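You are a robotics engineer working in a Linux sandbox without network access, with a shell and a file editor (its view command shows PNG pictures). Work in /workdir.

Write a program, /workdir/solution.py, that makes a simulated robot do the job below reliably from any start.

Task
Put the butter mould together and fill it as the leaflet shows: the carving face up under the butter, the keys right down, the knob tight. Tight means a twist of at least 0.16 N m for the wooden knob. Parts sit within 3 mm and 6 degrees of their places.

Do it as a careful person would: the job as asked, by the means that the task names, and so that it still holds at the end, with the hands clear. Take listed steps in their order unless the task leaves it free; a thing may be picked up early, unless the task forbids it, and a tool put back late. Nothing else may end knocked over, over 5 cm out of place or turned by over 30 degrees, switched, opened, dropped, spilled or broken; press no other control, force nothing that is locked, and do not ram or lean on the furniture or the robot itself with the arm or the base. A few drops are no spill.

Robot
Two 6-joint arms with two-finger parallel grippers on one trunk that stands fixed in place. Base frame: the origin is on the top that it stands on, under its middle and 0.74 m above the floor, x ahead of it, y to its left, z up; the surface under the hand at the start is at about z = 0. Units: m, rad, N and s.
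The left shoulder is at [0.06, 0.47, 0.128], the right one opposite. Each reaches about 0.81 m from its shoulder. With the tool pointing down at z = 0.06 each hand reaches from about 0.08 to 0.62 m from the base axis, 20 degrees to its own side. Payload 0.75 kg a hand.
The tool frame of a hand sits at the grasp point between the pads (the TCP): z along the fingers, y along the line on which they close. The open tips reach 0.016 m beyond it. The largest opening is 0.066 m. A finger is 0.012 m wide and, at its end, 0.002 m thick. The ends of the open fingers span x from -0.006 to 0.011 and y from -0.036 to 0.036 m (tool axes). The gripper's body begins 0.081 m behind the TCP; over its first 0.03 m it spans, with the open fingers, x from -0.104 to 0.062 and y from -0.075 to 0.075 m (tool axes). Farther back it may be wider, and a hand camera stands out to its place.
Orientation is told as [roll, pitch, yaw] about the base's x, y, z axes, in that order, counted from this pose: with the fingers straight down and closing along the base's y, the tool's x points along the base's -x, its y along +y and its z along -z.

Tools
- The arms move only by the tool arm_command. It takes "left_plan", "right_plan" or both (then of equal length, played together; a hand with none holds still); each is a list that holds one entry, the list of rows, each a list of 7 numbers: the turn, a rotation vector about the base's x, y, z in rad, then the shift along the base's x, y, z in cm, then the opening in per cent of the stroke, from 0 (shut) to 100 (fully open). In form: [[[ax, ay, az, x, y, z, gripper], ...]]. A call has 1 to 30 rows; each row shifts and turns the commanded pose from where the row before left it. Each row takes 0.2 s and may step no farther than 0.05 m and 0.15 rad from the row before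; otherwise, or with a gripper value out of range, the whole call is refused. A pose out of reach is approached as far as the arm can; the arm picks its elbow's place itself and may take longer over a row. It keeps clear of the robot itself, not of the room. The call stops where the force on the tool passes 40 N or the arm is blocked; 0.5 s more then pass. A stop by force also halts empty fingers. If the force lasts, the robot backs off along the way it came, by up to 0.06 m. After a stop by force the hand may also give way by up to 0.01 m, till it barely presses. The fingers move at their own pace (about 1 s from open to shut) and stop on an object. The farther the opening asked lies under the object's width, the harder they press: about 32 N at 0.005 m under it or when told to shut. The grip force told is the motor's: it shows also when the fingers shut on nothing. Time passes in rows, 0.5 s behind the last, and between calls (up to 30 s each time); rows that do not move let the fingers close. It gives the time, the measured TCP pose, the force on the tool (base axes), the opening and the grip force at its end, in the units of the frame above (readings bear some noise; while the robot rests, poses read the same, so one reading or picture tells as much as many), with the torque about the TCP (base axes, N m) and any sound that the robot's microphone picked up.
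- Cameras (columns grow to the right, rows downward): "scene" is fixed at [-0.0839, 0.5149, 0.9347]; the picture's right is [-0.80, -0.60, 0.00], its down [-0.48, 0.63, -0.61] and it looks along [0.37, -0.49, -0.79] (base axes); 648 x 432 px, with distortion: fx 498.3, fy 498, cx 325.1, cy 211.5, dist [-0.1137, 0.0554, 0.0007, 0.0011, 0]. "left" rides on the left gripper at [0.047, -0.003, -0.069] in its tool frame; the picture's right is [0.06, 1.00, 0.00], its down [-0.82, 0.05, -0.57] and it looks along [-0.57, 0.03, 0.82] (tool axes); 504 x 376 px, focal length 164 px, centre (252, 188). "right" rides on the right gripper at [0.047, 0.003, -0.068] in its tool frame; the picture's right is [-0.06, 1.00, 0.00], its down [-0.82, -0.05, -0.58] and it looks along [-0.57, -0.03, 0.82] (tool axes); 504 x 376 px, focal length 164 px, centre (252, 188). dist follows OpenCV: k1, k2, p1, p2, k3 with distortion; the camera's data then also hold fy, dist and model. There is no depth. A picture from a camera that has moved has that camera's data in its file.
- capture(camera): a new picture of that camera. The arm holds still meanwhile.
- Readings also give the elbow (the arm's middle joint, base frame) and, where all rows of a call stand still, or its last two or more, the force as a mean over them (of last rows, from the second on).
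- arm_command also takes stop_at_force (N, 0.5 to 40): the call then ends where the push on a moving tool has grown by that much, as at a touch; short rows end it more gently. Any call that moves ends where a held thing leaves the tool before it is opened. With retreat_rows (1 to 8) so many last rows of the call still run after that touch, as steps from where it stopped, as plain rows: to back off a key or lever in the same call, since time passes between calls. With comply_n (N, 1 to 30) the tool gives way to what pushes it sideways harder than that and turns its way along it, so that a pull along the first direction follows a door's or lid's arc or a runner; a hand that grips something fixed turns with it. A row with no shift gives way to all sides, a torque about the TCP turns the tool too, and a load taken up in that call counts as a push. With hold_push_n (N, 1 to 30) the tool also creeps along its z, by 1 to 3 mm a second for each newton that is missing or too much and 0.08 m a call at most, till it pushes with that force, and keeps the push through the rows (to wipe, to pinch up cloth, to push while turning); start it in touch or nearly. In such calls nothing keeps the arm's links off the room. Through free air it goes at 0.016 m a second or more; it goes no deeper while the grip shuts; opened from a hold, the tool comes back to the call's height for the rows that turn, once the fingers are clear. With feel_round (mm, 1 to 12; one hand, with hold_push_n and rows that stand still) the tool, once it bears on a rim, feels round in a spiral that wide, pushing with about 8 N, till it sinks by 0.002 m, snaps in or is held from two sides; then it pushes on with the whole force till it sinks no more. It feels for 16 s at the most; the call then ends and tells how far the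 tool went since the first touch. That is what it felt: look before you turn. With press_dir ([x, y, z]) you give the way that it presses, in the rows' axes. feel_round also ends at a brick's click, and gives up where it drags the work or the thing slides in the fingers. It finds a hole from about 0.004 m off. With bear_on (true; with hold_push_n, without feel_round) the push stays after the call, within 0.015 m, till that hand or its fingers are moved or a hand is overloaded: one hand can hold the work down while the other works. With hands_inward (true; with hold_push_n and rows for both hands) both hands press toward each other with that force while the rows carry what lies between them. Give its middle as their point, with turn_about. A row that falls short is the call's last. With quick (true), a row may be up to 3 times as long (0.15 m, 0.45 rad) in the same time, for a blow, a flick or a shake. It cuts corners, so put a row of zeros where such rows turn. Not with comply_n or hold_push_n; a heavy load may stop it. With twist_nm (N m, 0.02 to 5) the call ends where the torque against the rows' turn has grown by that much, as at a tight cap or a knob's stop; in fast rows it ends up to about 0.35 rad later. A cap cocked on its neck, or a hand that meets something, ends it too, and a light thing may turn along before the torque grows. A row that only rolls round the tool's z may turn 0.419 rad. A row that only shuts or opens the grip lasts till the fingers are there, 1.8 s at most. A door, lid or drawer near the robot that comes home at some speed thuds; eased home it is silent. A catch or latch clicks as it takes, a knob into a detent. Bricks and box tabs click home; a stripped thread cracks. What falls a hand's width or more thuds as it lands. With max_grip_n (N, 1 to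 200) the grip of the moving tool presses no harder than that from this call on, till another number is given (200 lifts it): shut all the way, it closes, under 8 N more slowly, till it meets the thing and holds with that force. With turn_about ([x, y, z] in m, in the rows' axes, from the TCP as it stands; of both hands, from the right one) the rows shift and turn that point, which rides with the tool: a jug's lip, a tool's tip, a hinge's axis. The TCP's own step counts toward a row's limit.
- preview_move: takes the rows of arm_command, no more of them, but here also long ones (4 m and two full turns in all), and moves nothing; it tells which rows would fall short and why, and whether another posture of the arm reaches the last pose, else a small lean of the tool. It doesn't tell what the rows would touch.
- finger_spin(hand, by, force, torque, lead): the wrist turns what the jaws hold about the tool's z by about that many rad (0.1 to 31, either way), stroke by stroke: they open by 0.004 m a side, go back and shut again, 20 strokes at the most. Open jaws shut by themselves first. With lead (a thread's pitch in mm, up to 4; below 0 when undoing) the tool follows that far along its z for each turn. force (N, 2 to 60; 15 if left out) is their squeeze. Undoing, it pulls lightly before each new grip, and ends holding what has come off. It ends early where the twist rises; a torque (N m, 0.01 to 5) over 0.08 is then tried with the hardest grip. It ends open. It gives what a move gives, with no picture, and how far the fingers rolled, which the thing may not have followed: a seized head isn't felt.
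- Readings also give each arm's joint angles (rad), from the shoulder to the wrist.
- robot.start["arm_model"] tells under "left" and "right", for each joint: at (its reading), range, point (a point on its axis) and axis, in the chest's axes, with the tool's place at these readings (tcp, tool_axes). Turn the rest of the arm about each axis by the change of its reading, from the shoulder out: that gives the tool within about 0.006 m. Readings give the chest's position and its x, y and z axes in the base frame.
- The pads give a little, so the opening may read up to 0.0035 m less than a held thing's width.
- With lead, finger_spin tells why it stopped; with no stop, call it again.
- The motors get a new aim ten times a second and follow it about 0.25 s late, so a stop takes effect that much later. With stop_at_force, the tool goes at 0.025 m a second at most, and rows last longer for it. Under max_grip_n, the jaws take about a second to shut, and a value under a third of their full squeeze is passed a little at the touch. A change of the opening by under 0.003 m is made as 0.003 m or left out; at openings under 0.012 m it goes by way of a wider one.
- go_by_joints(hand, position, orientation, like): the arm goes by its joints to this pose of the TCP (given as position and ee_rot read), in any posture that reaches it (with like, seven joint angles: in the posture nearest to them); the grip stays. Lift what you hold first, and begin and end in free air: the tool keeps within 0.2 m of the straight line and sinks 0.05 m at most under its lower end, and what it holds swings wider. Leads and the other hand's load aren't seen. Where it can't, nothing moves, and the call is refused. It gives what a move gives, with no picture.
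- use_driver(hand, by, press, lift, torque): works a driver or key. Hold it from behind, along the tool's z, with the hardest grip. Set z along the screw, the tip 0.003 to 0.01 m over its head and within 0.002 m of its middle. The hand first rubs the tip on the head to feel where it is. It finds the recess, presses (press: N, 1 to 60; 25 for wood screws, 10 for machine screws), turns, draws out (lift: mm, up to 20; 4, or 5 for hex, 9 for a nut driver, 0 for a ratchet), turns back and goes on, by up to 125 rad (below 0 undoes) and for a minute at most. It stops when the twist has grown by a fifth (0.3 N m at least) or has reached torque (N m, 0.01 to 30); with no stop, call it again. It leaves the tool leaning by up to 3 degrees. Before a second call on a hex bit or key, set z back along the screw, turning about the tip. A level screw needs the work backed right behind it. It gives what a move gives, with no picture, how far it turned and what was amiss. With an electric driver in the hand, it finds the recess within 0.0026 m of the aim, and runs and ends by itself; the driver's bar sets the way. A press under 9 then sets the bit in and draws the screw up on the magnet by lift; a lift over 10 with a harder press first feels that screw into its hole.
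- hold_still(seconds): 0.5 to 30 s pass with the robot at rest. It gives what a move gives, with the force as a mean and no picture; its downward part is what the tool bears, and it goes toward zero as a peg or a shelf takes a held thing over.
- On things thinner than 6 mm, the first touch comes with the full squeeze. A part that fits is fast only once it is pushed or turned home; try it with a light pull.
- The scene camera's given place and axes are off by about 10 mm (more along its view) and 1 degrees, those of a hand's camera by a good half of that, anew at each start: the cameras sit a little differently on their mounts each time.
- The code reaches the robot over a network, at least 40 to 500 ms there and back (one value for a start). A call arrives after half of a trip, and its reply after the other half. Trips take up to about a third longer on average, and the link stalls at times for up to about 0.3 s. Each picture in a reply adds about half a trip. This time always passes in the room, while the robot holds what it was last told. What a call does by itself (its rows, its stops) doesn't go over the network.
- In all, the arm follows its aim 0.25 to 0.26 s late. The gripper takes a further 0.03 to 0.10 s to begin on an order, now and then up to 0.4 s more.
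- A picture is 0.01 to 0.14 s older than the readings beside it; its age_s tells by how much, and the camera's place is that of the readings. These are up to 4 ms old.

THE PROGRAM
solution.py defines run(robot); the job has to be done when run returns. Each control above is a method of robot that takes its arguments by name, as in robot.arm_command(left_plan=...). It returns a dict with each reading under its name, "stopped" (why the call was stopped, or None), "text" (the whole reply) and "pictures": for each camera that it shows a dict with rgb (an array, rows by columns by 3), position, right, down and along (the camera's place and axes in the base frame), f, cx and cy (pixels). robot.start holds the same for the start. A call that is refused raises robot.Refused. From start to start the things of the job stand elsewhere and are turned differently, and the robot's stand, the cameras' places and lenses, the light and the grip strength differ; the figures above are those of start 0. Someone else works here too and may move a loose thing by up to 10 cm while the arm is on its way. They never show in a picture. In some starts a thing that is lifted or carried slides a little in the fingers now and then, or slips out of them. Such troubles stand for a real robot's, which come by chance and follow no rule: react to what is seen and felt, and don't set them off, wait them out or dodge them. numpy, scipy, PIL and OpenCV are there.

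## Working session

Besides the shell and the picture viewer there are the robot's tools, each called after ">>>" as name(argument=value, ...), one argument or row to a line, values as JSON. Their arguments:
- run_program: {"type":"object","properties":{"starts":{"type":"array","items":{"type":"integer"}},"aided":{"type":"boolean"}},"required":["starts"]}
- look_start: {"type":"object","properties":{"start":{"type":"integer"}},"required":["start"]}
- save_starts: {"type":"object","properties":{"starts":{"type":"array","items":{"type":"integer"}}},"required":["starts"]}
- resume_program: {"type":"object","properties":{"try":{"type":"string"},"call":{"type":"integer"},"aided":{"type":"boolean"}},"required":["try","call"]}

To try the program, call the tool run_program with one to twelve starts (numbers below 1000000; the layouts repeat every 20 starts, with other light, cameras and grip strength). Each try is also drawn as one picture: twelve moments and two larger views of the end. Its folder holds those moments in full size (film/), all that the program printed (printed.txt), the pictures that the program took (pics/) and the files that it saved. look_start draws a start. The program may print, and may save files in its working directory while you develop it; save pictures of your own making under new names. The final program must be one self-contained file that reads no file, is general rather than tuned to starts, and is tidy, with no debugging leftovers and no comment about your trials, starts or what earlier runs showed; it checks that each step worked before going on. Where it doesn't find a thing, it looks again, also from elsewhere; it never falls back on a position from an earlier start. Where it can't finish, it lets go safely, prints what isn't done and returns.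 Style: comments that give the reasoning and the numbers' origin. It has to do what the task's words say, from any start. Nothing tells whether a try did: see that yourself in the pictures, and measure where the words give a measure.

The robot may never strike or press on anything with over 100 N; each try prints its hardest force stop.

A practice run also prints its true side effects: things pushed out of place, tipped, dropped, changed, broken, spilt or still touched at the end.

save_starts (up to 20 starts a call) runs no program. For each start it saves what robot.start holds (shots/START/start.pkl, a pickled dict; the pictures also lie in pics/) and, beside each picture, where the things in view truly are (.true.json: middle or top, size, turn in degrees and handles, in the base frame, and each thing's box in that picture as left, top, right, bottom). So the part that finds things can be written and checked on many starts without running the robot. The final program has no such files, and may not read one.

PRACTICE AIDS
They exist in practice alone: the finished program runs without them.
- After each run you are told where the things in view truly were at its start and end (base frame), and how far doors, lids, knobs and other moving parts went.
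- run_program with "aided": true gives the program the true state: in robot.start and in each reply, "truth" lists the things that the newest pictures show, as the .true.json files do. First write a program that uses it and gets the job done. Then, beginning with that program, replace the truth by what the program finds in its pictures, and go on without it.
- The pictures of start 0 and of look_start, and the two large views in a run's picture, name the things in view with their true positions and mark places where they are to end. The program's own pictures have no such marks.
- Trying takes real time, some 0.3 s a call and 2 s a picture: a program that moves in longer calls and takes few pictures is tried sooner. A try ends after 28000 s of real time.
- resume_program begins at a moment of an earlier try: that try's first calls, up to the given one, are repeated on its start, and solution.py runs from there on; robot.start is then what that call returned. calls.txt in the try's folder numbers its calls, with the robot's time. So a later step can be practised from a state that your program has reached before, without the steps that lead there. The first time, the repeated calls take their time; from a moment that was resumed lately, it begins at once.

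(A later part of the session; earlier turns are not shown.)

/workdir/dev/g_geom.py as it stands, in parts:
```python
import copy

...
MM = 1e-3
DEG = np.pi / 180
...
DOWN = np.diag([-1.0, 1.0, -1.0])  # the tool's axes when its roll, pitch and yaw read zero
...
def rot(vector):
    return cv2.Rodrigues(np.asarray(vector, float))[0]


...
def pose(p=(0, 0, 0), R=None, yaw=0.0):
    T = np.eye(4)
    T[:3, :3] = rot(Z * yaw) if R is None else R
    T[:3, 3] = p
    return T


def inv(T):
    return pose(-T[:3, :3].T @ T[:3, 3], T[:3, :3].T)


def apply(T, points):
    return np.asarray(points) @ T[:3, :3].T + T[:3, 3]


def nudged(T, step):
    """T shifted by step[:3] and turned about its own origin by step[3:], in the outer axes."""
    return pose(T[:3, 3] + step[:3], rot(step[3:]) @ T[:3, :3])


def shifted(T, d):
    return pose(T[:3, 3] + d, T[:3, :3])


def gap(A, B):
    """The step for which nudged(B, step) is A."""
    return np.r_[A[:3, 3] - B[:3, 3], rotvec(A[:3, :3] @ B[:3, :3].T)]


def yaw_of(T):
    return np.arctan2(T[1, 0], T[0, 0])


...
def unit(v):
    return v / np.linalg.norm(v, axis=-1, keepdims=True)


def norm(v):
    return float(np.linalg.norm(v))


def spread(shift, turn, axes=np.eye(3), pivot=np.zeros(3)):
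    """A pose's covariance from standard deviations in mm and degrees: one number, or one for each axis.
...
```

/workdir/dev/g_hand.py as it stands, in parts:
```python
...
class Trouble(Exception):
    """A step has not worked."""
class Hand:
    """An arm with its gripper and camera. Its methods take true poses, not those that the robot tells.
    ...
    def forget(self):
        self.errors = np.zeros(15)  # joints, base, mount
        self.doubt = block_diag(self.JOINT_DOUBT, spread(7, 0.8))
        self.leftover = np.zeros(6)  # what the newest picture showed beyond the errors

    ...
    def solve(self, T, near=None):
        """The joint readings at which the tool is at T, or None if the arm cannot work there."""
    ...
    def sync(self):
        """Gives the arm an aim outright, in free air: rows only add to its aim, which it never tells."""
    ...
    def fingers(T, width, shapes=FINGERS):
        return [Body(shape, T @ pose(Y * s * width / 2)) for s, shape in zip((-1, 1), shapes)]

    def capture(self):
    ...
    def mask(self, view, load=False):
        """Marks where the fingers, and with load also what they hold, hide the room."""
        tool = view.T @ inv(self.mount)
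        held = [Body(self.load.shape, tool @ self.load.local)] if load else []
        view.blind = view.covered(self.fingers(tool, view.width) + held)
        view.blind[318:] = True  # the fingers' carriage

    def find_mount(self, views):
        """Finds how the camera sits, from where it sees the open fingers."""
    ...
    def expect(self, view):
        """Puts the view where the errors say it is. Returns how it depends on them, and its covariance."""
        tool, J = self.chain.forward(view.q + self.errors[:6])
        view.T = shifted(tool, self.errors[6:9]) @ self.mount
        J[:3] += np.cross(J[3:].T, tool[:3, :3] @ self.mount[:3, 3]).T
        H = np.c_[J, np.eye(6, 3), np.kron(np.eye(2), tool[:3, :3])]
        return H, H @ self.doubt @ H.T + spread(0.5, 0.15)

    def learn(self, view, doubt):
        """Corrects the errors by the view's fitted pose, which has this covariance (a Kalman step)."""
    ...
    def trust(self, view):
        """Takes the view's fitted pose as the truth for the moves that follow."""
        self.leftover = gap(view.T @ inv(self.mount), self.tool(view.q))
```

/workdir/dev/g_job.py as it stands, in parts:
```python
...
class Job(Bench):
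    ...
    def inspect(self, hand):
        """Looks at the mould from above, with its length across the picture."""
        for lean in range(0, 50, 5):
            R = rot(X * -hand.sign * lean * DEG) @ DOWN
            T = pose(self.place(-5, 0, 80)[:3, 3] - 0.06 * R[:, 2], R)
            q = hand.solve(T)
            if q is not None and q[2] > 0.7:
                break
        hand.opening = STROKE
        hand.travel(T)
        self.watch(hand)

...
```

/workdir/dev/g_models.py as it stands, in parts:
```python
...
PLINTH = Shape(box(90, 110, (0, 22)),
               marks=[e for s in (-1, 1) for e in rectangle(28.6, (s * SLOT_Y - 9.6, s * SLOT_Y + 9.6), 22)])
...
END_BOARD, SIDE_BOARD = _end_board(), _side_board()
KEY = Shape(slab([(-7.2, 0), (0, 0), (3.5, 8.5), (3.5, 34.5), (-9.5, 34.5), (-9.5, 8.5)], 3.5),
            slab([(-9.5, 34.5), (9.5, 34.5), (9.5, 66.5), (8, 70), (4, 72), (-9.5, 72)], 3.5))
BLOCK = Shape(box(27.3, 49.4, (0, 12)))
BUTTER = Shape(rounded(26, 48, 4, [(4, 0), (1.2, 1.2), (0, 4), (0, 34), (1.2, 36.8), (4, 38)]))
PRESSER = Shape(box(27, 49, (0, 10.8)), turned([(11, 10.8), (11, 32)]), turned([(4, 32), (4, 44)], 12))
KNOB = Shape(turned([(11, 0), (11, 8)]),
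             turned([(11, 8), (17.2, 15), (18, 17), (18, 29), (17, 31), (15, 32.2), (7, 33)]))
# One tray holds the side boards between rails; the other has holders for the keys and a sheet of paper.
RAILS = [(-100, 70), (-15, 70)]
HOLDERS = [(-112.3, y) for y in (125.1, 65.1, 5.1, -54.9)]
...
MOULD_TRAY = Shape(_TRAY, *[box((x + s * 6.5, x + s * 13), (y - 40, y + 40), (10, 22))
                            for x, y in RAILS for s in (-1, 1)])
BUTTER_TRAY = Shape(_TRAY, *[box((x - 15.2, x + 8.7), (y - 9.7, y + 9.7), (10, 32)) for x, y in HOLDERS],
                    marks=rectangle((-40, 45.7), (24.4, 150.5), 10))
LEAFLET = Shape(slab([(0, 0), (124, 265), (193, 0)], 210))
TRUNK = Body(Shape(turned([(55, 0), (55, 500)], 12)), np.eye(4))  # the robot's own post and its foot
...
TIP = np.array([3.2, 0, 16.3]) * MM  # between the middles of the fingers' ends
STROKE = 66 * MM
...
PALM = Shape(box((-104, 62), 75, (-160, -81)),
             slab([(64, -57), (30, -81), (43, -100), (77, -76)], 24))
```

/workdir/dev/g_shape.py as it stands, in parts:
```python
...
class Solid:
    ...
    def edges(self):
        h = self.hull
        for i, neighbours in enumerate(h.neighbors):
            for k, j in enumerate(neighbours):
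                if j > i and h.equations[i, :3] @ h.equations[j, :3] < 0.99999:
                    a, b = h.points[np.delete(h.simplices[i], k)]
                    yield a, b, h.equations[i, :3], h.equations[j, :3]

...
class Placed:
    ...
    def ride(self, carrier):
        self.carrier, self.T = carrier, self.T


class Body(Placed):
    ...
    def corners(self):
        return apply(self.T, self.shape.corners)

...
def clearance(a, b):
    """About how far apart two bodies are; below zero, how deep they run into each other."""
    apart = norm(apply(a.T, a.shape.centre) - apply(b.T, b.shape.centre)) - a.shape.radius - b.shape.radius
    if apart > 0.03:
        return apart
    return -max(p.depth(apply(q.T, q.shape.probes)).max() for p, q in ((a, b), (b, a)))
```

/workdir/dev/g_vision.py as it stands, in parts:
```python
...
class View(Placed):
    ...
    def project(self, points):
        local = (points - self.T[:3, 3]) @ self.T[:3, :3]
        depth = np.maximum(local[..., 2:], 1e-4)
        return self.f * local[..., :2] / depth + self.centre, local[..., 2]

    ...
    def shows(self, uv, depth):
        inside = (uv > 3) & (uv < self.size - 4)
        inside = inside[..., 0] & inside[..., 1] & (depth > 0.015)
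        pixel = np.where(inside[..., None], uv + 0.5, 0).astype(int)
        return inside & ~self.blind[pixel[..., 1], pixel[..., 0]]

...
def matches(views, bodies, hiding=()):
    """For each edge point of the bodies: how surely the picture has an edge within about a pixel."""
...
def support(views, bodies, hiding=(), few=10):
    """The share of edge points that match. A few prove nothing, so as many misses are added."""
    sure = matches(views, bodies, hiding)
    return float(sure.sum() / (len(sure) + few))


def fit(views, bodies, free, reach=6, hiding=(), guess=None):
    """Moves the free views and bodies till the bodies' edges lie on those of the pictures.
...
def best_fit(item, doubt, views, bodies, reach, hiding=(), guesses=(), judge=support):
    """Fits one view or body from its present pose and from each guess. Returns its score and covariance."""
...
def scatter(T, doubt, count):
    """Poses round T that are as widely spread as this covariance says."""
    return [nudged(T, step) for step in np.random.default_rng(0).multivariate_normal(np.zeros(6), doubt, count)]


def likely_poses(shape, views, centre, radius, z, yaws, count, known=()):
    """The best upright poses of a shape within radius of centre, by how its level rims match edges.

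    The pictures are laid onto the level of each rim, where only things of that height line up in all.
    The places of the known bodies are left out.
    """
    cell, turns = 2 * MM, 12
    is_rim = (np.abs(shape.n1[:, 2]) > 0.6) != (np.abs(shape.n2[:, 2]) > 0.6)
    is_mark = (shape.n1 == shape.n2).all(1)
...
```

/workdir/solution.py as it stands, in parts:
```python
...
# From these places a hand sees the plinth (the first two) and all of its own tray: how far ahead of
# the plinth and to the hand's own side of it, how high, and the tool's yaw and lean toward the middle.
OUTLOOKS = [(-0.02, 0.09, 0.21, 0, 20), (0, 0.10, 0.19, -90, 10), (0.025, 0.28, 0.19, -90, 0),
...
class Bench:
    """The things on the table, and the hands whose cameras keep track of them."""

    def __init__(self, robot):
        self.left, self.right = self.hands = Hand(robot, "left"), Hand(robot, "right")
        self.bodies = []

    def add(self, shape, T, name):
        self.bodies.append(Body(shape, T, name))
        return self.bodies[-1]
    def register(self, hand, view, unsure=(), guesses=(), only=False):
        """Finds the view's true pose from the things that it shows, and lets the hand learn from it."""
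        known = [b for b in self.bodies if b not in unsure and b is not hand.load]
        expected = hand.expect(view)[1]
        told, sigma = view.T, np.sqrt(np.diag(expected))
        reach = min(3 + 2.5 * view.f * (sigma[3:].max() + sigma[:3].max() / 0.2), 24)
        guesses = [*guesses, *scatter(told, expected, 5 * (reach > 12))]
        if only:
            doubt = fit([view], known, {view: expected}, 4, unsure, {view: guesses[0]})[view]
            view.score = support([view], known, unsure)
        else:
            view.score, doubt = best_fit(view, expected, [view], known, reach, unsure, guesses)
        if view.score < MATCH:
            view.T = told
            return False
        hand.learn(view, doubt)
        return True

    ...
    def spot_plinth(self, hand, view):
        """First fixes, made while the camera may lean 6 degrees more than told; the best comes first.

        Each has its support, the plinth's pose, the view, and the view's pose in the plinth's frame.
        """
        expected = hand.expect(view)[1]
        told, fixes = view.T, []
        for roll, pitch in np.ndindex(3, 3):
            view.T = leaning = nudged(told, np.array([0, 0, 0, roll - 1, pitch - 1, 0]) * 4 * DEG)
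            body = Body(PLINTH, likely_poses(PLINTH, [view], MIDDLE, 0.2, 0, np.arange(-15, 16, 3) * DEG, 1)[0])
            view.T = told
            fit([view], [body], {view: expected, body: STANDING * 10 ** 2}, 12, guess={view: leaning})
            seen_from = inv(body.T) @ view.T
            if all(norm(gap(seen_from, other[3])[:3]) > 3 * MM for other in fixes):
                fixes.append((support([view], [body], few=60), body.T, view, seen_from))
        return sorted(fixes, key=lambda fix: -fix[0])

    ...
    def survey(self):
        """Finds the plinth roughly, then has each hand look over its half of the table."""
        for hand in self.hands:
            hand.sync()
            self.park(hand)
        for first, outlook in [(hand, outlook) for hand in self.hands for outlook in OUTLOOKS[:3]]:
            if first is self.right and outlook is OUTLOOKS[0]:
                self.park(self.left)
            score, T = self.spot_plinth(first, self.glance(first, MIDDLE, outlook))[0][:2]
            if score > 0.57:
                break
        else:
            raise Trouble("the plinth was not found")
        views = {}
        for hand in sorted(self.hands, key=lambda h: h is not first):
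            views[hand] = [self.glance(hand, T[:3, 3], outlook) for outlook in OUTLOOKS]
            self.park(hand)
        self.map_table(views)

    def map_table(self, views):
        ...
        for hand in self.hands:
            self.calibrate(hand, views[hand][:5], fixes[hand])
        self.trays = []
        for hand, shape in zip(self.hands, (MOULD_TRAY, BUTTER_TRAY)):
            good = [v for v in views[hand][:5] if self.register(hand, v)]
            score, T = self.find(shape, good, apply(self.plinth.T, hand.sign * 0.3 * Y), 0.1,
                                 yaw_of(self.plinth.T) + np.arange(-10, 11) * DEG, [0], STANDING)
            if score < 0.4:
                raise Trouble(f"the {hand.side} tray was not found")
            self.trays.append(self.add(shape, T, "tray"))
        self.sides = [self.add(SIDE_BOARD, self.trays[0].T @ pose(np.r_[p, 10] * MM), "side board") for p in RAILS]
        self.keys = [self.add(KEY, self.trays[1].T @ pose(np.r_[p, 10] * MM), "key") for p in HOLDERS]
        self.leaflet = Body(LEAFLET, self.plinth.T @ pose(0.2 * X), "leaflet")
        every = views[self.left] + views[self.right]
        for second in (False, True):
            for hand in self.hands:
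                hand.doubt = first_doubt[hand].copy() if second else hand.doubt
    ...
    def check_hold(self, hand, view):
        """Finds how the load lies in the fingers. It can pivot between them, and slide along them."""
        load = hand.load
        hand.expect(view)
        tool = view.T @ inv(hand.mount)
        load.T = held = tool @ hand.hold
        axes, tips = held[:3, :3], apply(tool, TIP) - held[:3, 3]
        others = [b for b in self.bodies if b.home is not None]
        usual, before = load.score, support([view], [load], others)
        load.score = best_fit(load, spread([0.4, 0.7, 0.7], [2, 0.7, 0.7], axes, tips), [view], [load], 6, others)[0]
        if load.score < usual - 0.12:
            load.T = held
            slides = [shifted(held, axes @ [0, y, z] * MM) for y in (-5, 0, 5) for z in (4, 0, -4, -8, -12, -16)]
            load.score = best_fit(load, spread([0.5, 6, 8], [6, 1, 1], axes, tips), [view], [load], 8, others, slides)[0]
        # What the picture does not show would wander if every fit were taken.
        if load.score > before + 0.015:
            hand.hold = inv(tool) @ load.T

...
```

```bash
cd /workdir/dev && python3 - <<'EOF'
s=open('g_vision.py').read()
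a=s.index('def likely_poses(')
s=s[:a]+'''def likely_poses(shape, views, centre, radius, rest, yaws, count, known=()):
    """The best poses of a shape within radius of centre, by how its level rims match edges.

    They differ from the pose rest by a level shift and a yaw. The pictures are laid onto the level of
    each rim, where only things of that height line up in all. The places of known bodies are left out.
    """
    cell, turns = 2 * MM, 12
    points, steps = apply(rest, shape.points), shape.steps @ rest[:3, :3].T
    is_rim = (np.abs(shape.n1 @ rest[2, :3]) > 0.6) != (np.abs(shape.n2 @ rest[2, :3]) > 0.6)
    is_mark = (shape.n1 == shape.n2).all(1)
    rim = np.flatnonzero((is_rim | is_mark) & (np.abs(steps[:, 2]) < 1e-6))
    rim = rim[::max(1, len(rim) // 150)]
    margin = int(np.linalg.norm(points[:, :2], axis=1).max() / cell) + 2
    inner = int(radius / cell)
    axis = np.arange(-inner - margin, inner + margin + 1) * cell
    evidence = {}
    for level in np.unique(points[rim, 2].round(4)):
        ground = np.dstack(np.broadcast_arrays(centre[0] + axis[:, None], centre[1] + axis, level))
        total, weight = np.full((turns, *ground.shape[:2]), 0.1, np.float32), 1.0
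        for view in views:
            uv, depth = view.project(ground)
            shown = cv2.erode(view.shows(uv, depth).astype(np.uint8), np.ones((5, 5)))
            along_x, along_y = ((view.project(ground + d * MM)[0] - uv).astype(np.float32) for d in (X, Y))
            weight, contrast = weight + shown, view.contrast(uv)
            for k, angle in enumerate(np.arange(turns) * np.pi / turns):
                way = float(np.cos(angle)) * along_x + float(np.sin(angle)) * along_y
                c = contrast(way[..., 1], -way[..., 0])
                total[k] += cv2.dilate(c ** 2 / (c ** 2 + 6.0 ** 2), np.ones((3, 3))) * shown
        # Clutter has edges of all directions, so those that stand out from the others count most.
        evidence[level] = ((total - 0.5 * total.mean(0)) / weight).astype(np.float32)
    scores = np.zeros((len(yaws), 2 * inner + 1, 2 * inner + 1), np.float32)
    for score, yaw in zip(scores, yaws):
        for point, step in zip(apply(pose(yaw=yaw), points[rim]), steps[rim]):
            k = round((np.arctan2(step[1], step[0]) + yaw) * turns / np.pi) % turns
            i, j = margin + np.round(point[:2] / cell).astype(int)
            score += evidence[point[2].round(4)][k, i:i + len(score), j:j + len(score)]
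    places = ground[margin:-margin, margin:-margin] * [1, 1, 0]
    for body in known:
        depth = body.depth(places.reshape(-1, 3) + Z * (points[:, 2].min() + 16 * MM))
        scores[:, depth.reshape(scores.shape[1:]) > -5 * MM] = -np.inf
    poses = []
    for _ in range(count):
        k, i, j = np.unravel_index(scores.argmax(), scores.shape)
        poses.append(pose(places[i, j], yaw=yaws[k]) @ rest)
        scores[:, max(i - 5, 0):i + 6, max(j - 5, 0):j + 6] = -np.inf
    return poses
'''
open('g_vision.py','w').write(s)
EOF
cat > g_bench.py <<'EOF'


# ---------------------------------------------------------------- where everything is

STANDING = spread([4, 4, 0.01], [0.01, 0.01, 3])  # a thing that stands flat at a known height
LYING = spread([5, 5, 3], [1.5, 1.5, 5])  # a loose thing, which may also rest on a tray's edge
# How far the parts of the mould may be from their seats.
SEATED = spread([0.5, 0.5, 0.2], [1, 0.7, 1])
PLAY = {BUTTER: spread([1.5, 1.5, 0.5], [0.5, 0.5, 2]), PRESSER: spread([0.6, 0.6, 0.5], [0.5, 0.5, 1]),
        KNOB: spread([1, 1, 2], [0.3, 0.3, 0.01])}
MATCH = 0.5  # right fits have a support of 0.6 to 0.9, wrong ones under 0.4
TRAY_TOP, PLINTH_TOP = 10 * MM, 22 * MM
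# From these places a hand sees the plinth (the first two) and all of its own tray: how far ahead of
# the plinth and to the hand's own side of it, how high, and the tool's yaw and lean toward the middle.
OUTLOOKS = [(-0.02, 0.09, 0.21, 0, 20), (0, 0.10, 0.19, -90, 10), (0.025, 0.28, 0.19, -90, 0),
            (-0.065, 0.25, 0.20, 0, 0), (0.055, 0.23, 0.19, 0, 5), (0, 0.19, 0.19, 90, 10),
            (0.065, 0.42, 0.19, 0, 0), (0.025, 0.46, 0.19, -90, 0), (-0.065, 0.44, 0.20, 0, 0)]
MIDDLE = np.array([0.33, 0, 0])  # of the space that both arms reach


def place(x, y, z, yaw=0.0):
    """A pose in the plinth's frame: mm from the middle of its top."""
    return pose(np.array([x, y, z]) * MM + PLINTH_TOP * Z, yaw=yaw)


def evidence(views, bodies, hiding):
    """Like support, but a sum: a pose gains nothing by hiding. By chance, about a third of all points match."""
    return float((matches(views, bodies, hiding) - 0.35).sum())


class Bench:
    """The things on the table, and the hands whose cameras keep track of them."""

    def __init__(self, robot):
        self.left, self.right = self.hands = Hand(robot, "left"), Hand(robot, "right")
        self.hand = self.left  # the one at work
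        self.bodies, self.lost = [], []  # the things whose places are known, and the others
        self.surveys, self.mapped = 0, False

    def add(self, shape, T, name):
        self.bodies.append(Body(shape, T, name))
        return self.bodies[-1]

    def lose(self, body):
        body.ride(None)
        body.seat = None
        self.bodies.remove(body)
        self.lost.append(body)

    def others(self, *bodies):
        return [b for b in self.bodies if b not in bodies]

    def seated(self, *shapes):
        return [b for b in self.bodies if b.seat is not None and (b.shape in shapes or not shapes)]

    def on_plinth(self, body):
        return inv(self.plinth.T) @ body.T

    # ------------------------------------------------------------ getting about

    @property
    def ceiling(self):
        """How high things swing over the table: 25 mm above all that stands there."""
        tops = [b.corners[:, 2].max() for b in self.bodies if b.carrier not in self.hands]
        return max(tops + [0.085]) + 0.025

    def park(self, hand):
        if not hand.parked:
            self.hand = hand
            hand.travel(pose([0.26, hand.sign * 0.47, 0.22], DOWN), self.ceiling)
            hand.parked = True

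    def travel(self, hand, T, sink=True):
        """One arm works at a time, while the other waits out of its way."""
        self.park(self.right if hand is self.left else self.left)
        self.hand = hand
        hand.travel(T, self.ceiling, sink)

    def overlook(self, hand, point, distance, yaw=0.0):
        """Points the open hand down at the point, leaning no more than its reach needs. Tells if it can."""
        axis = np.cross(unit((point - hand.chain.point[0]) * [1, 1, 0]), Z)
        for lean in range(0, 50, 5):
            R = rot(axis * lean * DEG) @ rot(Z * yaw) @ DOWN
            T = pose(point - distance * R[:, 2], R)
            q = hand.solve(T)
            if q is not None and q[2] > 0.7 and self.room(hand, T, STROKE, [self.leaflet, TRUNK]) > 0.01:
                hand.opening = STROKE
                self.travel(hand, T, sink=False)
                return True
        return False

    @staticmethod
    def room(hand, T, opening, bodies):
        """How far the gripper at T stays from the table and these bodies."""
        gripper = [*hand.fingers(T, opening), Body(PALM, T)]
        return min(min(a.corners[:, 2].min(), *[clearance(a, b) for b in bodies]) for a in gripper)

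    def glance(self, hand, centre, outlook):
        ahead, aside, height, yaw, lean = outlook
        R = rot(X * -hand.sign * lean * DEG) @ rot(Z * hand.sign * yaw * DEG) @ DOWN
        self.travel(hand, pose([centre[0] + ahead, centre[1] + hand.sign * aside, height], R))
        return hand.capture()

    # ------------------------------------------------------------ mapping the table

    def register(self, hand, view, unsure=(), start=None):
        """Finds the view's true pose from the things that it shows, and lets the hand learn from it."""
        known = self.others(*unsure, hand.load)
        expected = hand.expect(view)[1]
        told, sigma = view.T, np.sqrt(np.diag(expected))
        reach = min(3 + 2.5 * view.f * (sigma[3:].max() + sigma[:3].max() / 0.2), 24)
        if start is None:
            guesses = scatter(told, expected, 5 * (reach > 12))
            view.score, doubt = best_fit(view, expected, [view], known, reach, unsure, guesses)
        else:
            doubt = fit([view], known, {view: expected}, 4, unsure, {view: start})[view]
            view.score = support([view], known, unsure)
        if view.score < MATCH:
            view.T = told
            return False
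        hand.learn(view, doubt)
        return True

    def find(self, shape, views, centre, radius, yaws, rests, doubt=LYING):
        """The best match for a shape that runs into no known thing: its support and its pose."""
        best = 0.0, pose(centre)
        for rest in rests:
            for T in likely_poses(shape, views, centre, radius, rest, yaws, 3, self.bodies):
                body = Body(shape, T)
                fit(views, [body], {body: doubt}, 5, self.bodies)
                if all(clearance(body, other) > -4 * MM for other in self.bodies):
                    best = max(best, (support(views, [body], self.bodies), body.T), key=lambda t: t[0])
            if best[0] > 0.7:
                break
        return best

    def locate(self, body, views, centre, radius):
        """Takes a lost part back among the known things if these views show it."""
        views = [v for v in views if v.score >= MATCH]
        if views:
            yaws = [0.0] if body.shape is KNOB else np.arange(-90, 90, 4) * DEG
            rests = [pose(z * Z) for z in (TRAY_TOP, 0, PLINTH_TOP)]
            body.score, T = self.find(body.shape, views, centre, radius, yaws, rests)
            if body.score >= MATCH:
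                body.T = T
                self.lost.remove(body)
                self.bodies.append(body)
        return body in self.bodies

    def spot_plinth(self, hand, view):
        """First fixes, made while the camera may lean 6 degrees more than told; the best comes first.

        Each has its support, the plinth's pose, the view, and the view's pose in the plinth's frame.
        """
        expected = hand.expect(view)[1]
        told, fixes, yaws = view.T, [], np.arange(-15, 16, 3) * DEG
        for roll, pitch in np.ndindex(3, 3):
            view.T = leaning = nudged(told, np.array([0, 0, 0, roll - 1, pitch - 1, 0]) * 4 * DEG)
            body = Body(PLINTH, likely_poses(PLINTH, [view], MIDDLE, 0.2, pose(), yaws, 1)[0])
            view.T = told
            fit([view], [body], {view: expected, body: STANDING * 10 ** 2}, 12, guess={view: leaning})
            seen_from = inv(body.T) @ view.T
            if all(norm(gap(seen_from, other[3])[:3]) > 3 * MM for other in fixes):
                fixes.append((support([view], [body], few=60), body.T, view, seen_from))
        return sorted(fixes, key=lambda fix: -fix[0])

    def calibrate(self, hand, views, fixes):
        """Lets the hand learn from the fix that suits all views best: one may take a tray for the plinth."""
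        before, tries = (hand.errors, hand.doubt), []
        for _, _, first, seen_from in fixes:
            hand.errors, hand.doubt = before[0], before[1].copy()
            self.register(hand, first, start=self.plinth.T @ seen_from)
            for view in views:
                self.register(hand, view)
            tries.append((support(views, self.bodies), hand.errors, hand.doubt))
        hand.errors, hand.doubt = max(tries, key=lambda t: t[0])[1:]

    def survey(self):
        """Finds the plinth roughly, then has each hand look over its half of the table."""
        self.bodies, self.lost = [], []
        aside = [0, 0.03, -0.03][self.surveys % 3] * (X + Y)  # a new survey looks from elsewhere
        self.surveys += 1
        for hand in self.hands:
            hand.forget()
            hand.opening = STROKE
            hand.sync()
            self.park(hand)
        for first, outlook in itertools.product(self.hands, OUTLOOKS[:3]):
            score, T = self.spot_plinth(first, self.glance(first, MIDDLE + aside, outlook))[0][:2]
            if score > 0.57:
                break
        else:
            raise Trouble("the plinth was not found")
        self.map_table({hand: [self.glance(hand, T[:3, 3] + aside / 2, outlook) for outlook in OUTLOOKS]
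                        for hand in sorted(self.hands, key=lambda h: h is not first)})

    def map_table(self, views):
        fixes = {}
        for hand in self.hands:
            hand.find_mount(views[hand])
            for view in views[hand]:
                hand.mask(view)
            fixes[hand] = [fix for view in views[hand][:3] for fix in self.spot_plinth(hand, view)[:2]]
        first_doubt = {hand: hand.doubt.copy() for hand in self.hands}
        best = max(fixes[self.left] + fixes[self.right], key=lambda fix: fix[0])
        self.plinth = self.add(PLINTH, best[1], "plinth")
        for hand in self.hands:
            self.calibrate(hand, views[hand][:5], fixes[hand])
        trays = {}
        for hand, shape in zip(self.hands, (MOULD_TRAY, BUTTER_TRAY)):
            good = [v for v in views[hand][:5] if self.register(hand, v)]
            yaws = yaw_of(self.plinth.T) + np.arange(-10, 11) * DEG
            score, T = self.find(shape, good, apply(self.plinth.T, hand.sign * 0.3 * Y), 0.1, yaws, [pose()], STANDING)
            if score < 0.4:
                raise Trouble(f"the {hand.side} tray was not found")
            trays[hand] = self.add(shape, T, "tray")
        for hand, shape, spots in ((self.left, SIDE_BOARD, RAILS), (self.right, KEY, HOLDERS)):
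            for spot in spots:
                self.add(shape, trays[hand].T @ pose(np.r_[spot, 10] * MM), NAMES[shape])
        self.adjust(views)
        for hand, shapes in zip(self.hands, ((END_BOARD, END_BOARD, BLOCK), (BUTTER, PRESSER, KNOB))):
            for shape in shapes:
                self.lost.append(Body(shape, trays[hand].T, NAMES[shape]))
                self.locate(self.lost[-1], views[hand], trays[hand].T[:3, 3], 0.26)
            # The same pictures serve again, so what they have taught must not count twice.
            hand.doubt = first_doubt[hand]
        good = self.adjust(views)
        if len(good) < len(OUTLOOKS) * 1.5:
            raise Trouble("the pictures of the table do not agree")
        for body in self.bodies:
            body.score = support(good, [body], self.others(body))
        self.leaflet = Body(LEAFLET, self.plinth.T @ pose(0.2 * X), "leaflet")
        fit(good, [self.leaflet], {self.leaflet: spread([10, 20, 0.01], [0.01, 0.01, 2])}, 16, self.bodies)
        self.mapped = True

    def adjust(self, views):
        """Fits all views and things together, and returns the views that match."""
        good = [view for hand in self.hands for view in views[hand] if self.register(hand, view)]
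        free = {**{v: spread(1, 0.3) for v in good}, **{b: STANDING for b in self.others(self.plinth)}}
        fit(good, self.bodies, free, 4)
        return good

    def search(self, body):
        """Looks for a lost part: round the place where it last was, then all over the table."""
        last = body.T[:3, 3] * [1, 1, 0]
        hands = sorted((h for h in self.hands if not h.load), key=lambda h: norm(last - h.chain.point[0]))
        views = [self.look(hands[0]) for yaw in (0, -90, 90) if self.overlook(hands[0], last, 0.18, yaw * DEG)]
        if self.locate(body, views, last, 0.13):
            return
        for hand in hands:
            hand.opening = STROKE
            views = [self.glance(hand, self.plinth.T[:3, 3], outlook) for outlook in OUTLOOKS]
            for view in views:
                self.register(hand, view)
            if self.locate(body, views, apply(self.plinth.T, hand.sign * 0.27 * Y), 0.3):
                return
        raise Trouble(f"the {body.name} was not found")

    # ------------------------------------------------------------ keeping track

    def look(self, hand, unsure=()):
        """Takes a picture and updates the poses of the hand and its load; the unsure bodies may have moved."""
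        view = hand.capture()
        if hand.load:
            self.check_hold(hand, view)
            hand.mask(view, load=True)
        self.register(hand, view, unsure)
        return view

    def check_hold(self, hand, view):
        """Finds how the load lies in the fingers. It can pivot between them, and slide along them."""
        load, others = hand.load, self.seated()
        held, tips = load.T, apply(hand.T, TIP)
        axes, pivot = held[:3, :3], tips - held[:3, 3]
        usual, before = load.score, support([view], [load], others)
        doubt = spread([0.4, 0.7, 0.7], [2, 0.7, 0.7], axes, pivot)
        load.score = best_fit(load, doubt, [view], [load], 6, others)[0]
        if load.score < usual - 0.12:
            guesses = [shifted(held, axes @ [0, y, z] * MM) for y in (-5, 0, 5) for z in (4, 0, -4, -8, -12, -16)]
            guesses += [pose(tips, rot(axes[:, 0] * a * DEG)) @ pose(-tips) @ held for a in range(-36, 37, 9)]
            load.T = held
            load.score = best_fit(load, spread([0.5, 6, 8], [10, 1, 1], axes, pivot), [view], [load], 8, others, guesses,
                                  lambda *scene: support(*scene) * (load.depth(tips[None])[0] > -2 * MM))[0]
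        # What the picture does not show would wander if every fit were taken.
        if load.score < before + 0.015:
            load.T, load.score = held, before

    def check_loose(self, hand, body, doubt):
        """Looks at a part that lies loose, and gives it up for lost if it is not as it was."""
        view, others = self.look(hand, [body]), self.others(body)
        usual, body.score = body.score, best_fit(body, doubt, [view], [body], 6, others)[0]
        if body.score < min(0.7 * usual, 0.6):
            self.lose(body)
            raise Trouble(f"the {body.name} is not where it was")

    def watch(self, hand):
        """A look at the mould. Its parts have some play, and a push may have slid all of it."""
        parts = self.seated()
        view = self.look(hand, parts)
        mould = [self.plinth, *(b for b in parts if b.shape in (END_BOARD, SIDE_BOARD))]
        rest = self.others(*mould, hand.load)
        if support([view], mould, rest) < MATCH:
            doubt = STANDING * 2 ** 2
            guesses = scatter(self.plinth.T, doubt, 12)
            before, usual = self.plinth.T, support([view], mould, rest)
            if best_fit(self.plinth, doubt, [view], mould, 8, rest, guesses)[0] < usual + 0.1:
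                self.plinth.T = before
        last = {b: b.T for b in parts}
        for body in parts:
            body.local = body.seat
        free = {view: spread(0.7, 0.2), self.plinth: spread([1, 1, 0.01], [0.01, 0.01, 0.3]),
                **{b: PLAY.get(b.shape, SEATED) for b in parts}}
        fit([view], self.others(hand.load), free, 4, guess=last)
        hand.trust(view)
        self.plinth.score = support([view], mould, rest)
        if self.plinth.score < 0.35:
            raise Trouble("the mould is not as it was")
        return view

    def inspect(self, hand):
        """Looks at the mould from above, with its length across the picture."""
        if not self.overlook(hand, (self.plinth.T @ place(-5, 0, 80))[:3, 3], 0.06):
            raise Trouble("the mould is out of reach")
        return self.watch(hand)

    def confirm(self, views, body):
        """Checks that a part is in its seat, by trying whether the pictures suit some other pose better."""
        others, home = self.others(body), self.plinth.T @ body.seat
        body.score, seated = support(views, [body], others), evidence(views, [body], others)
        doubt = spread([4, 4, 6], [12, 4, 4], home[:3, :3], home[:3, :3] @ body.shape.centre)
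        probe = Body(body.shape, home)

        def plausible(*scene):
            return evidence(*scene) if all(clearance(probe, b) > -2 * MM for b in others) else -np.inf

        guesses = [shifted(T, 8 * MM * Z) for T in scatter(home, doubt, 16)]
        better = best_fit(probe, doubt, views, [probe], 6, others, guesses, plausible)[0] - seated
        off = np.linalg.norm(probe.corners - apply(home, body.shape.corners), axis=1).max()
        if better > 0.3 * abs(seated) + 5 and off > 3 * MM:
            body.T, body.seat, body.score = probe.T, None, support(views, [probe], others)
            raise Trouble(f"the {body.name} is not in its seat")
        if body.score < 0.35:
            self.lose(body)
            raise Trouble(f"the {body.name} is not to be seen in the mould")
EOF
sed -i 's/^import copy$/import copy\nimport itertools/' g_geom.py
python3 - <<'EOF'
s=open('/workdir/dev/g_models.py').read()
s=s.replace('''# One tray holds''','''NAMES = {END_BOARD: "end board", BLOCK: "carved block", SIDE_BOARD: "side board", KEY: "key",
         BUTTER: "butter", PRESSER: "presser", KNOB: "knob"}
# One tray holds''')
open('/workdir/dev/g_models.py','w').write(s)
EOF
```

```text
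(no output)
```

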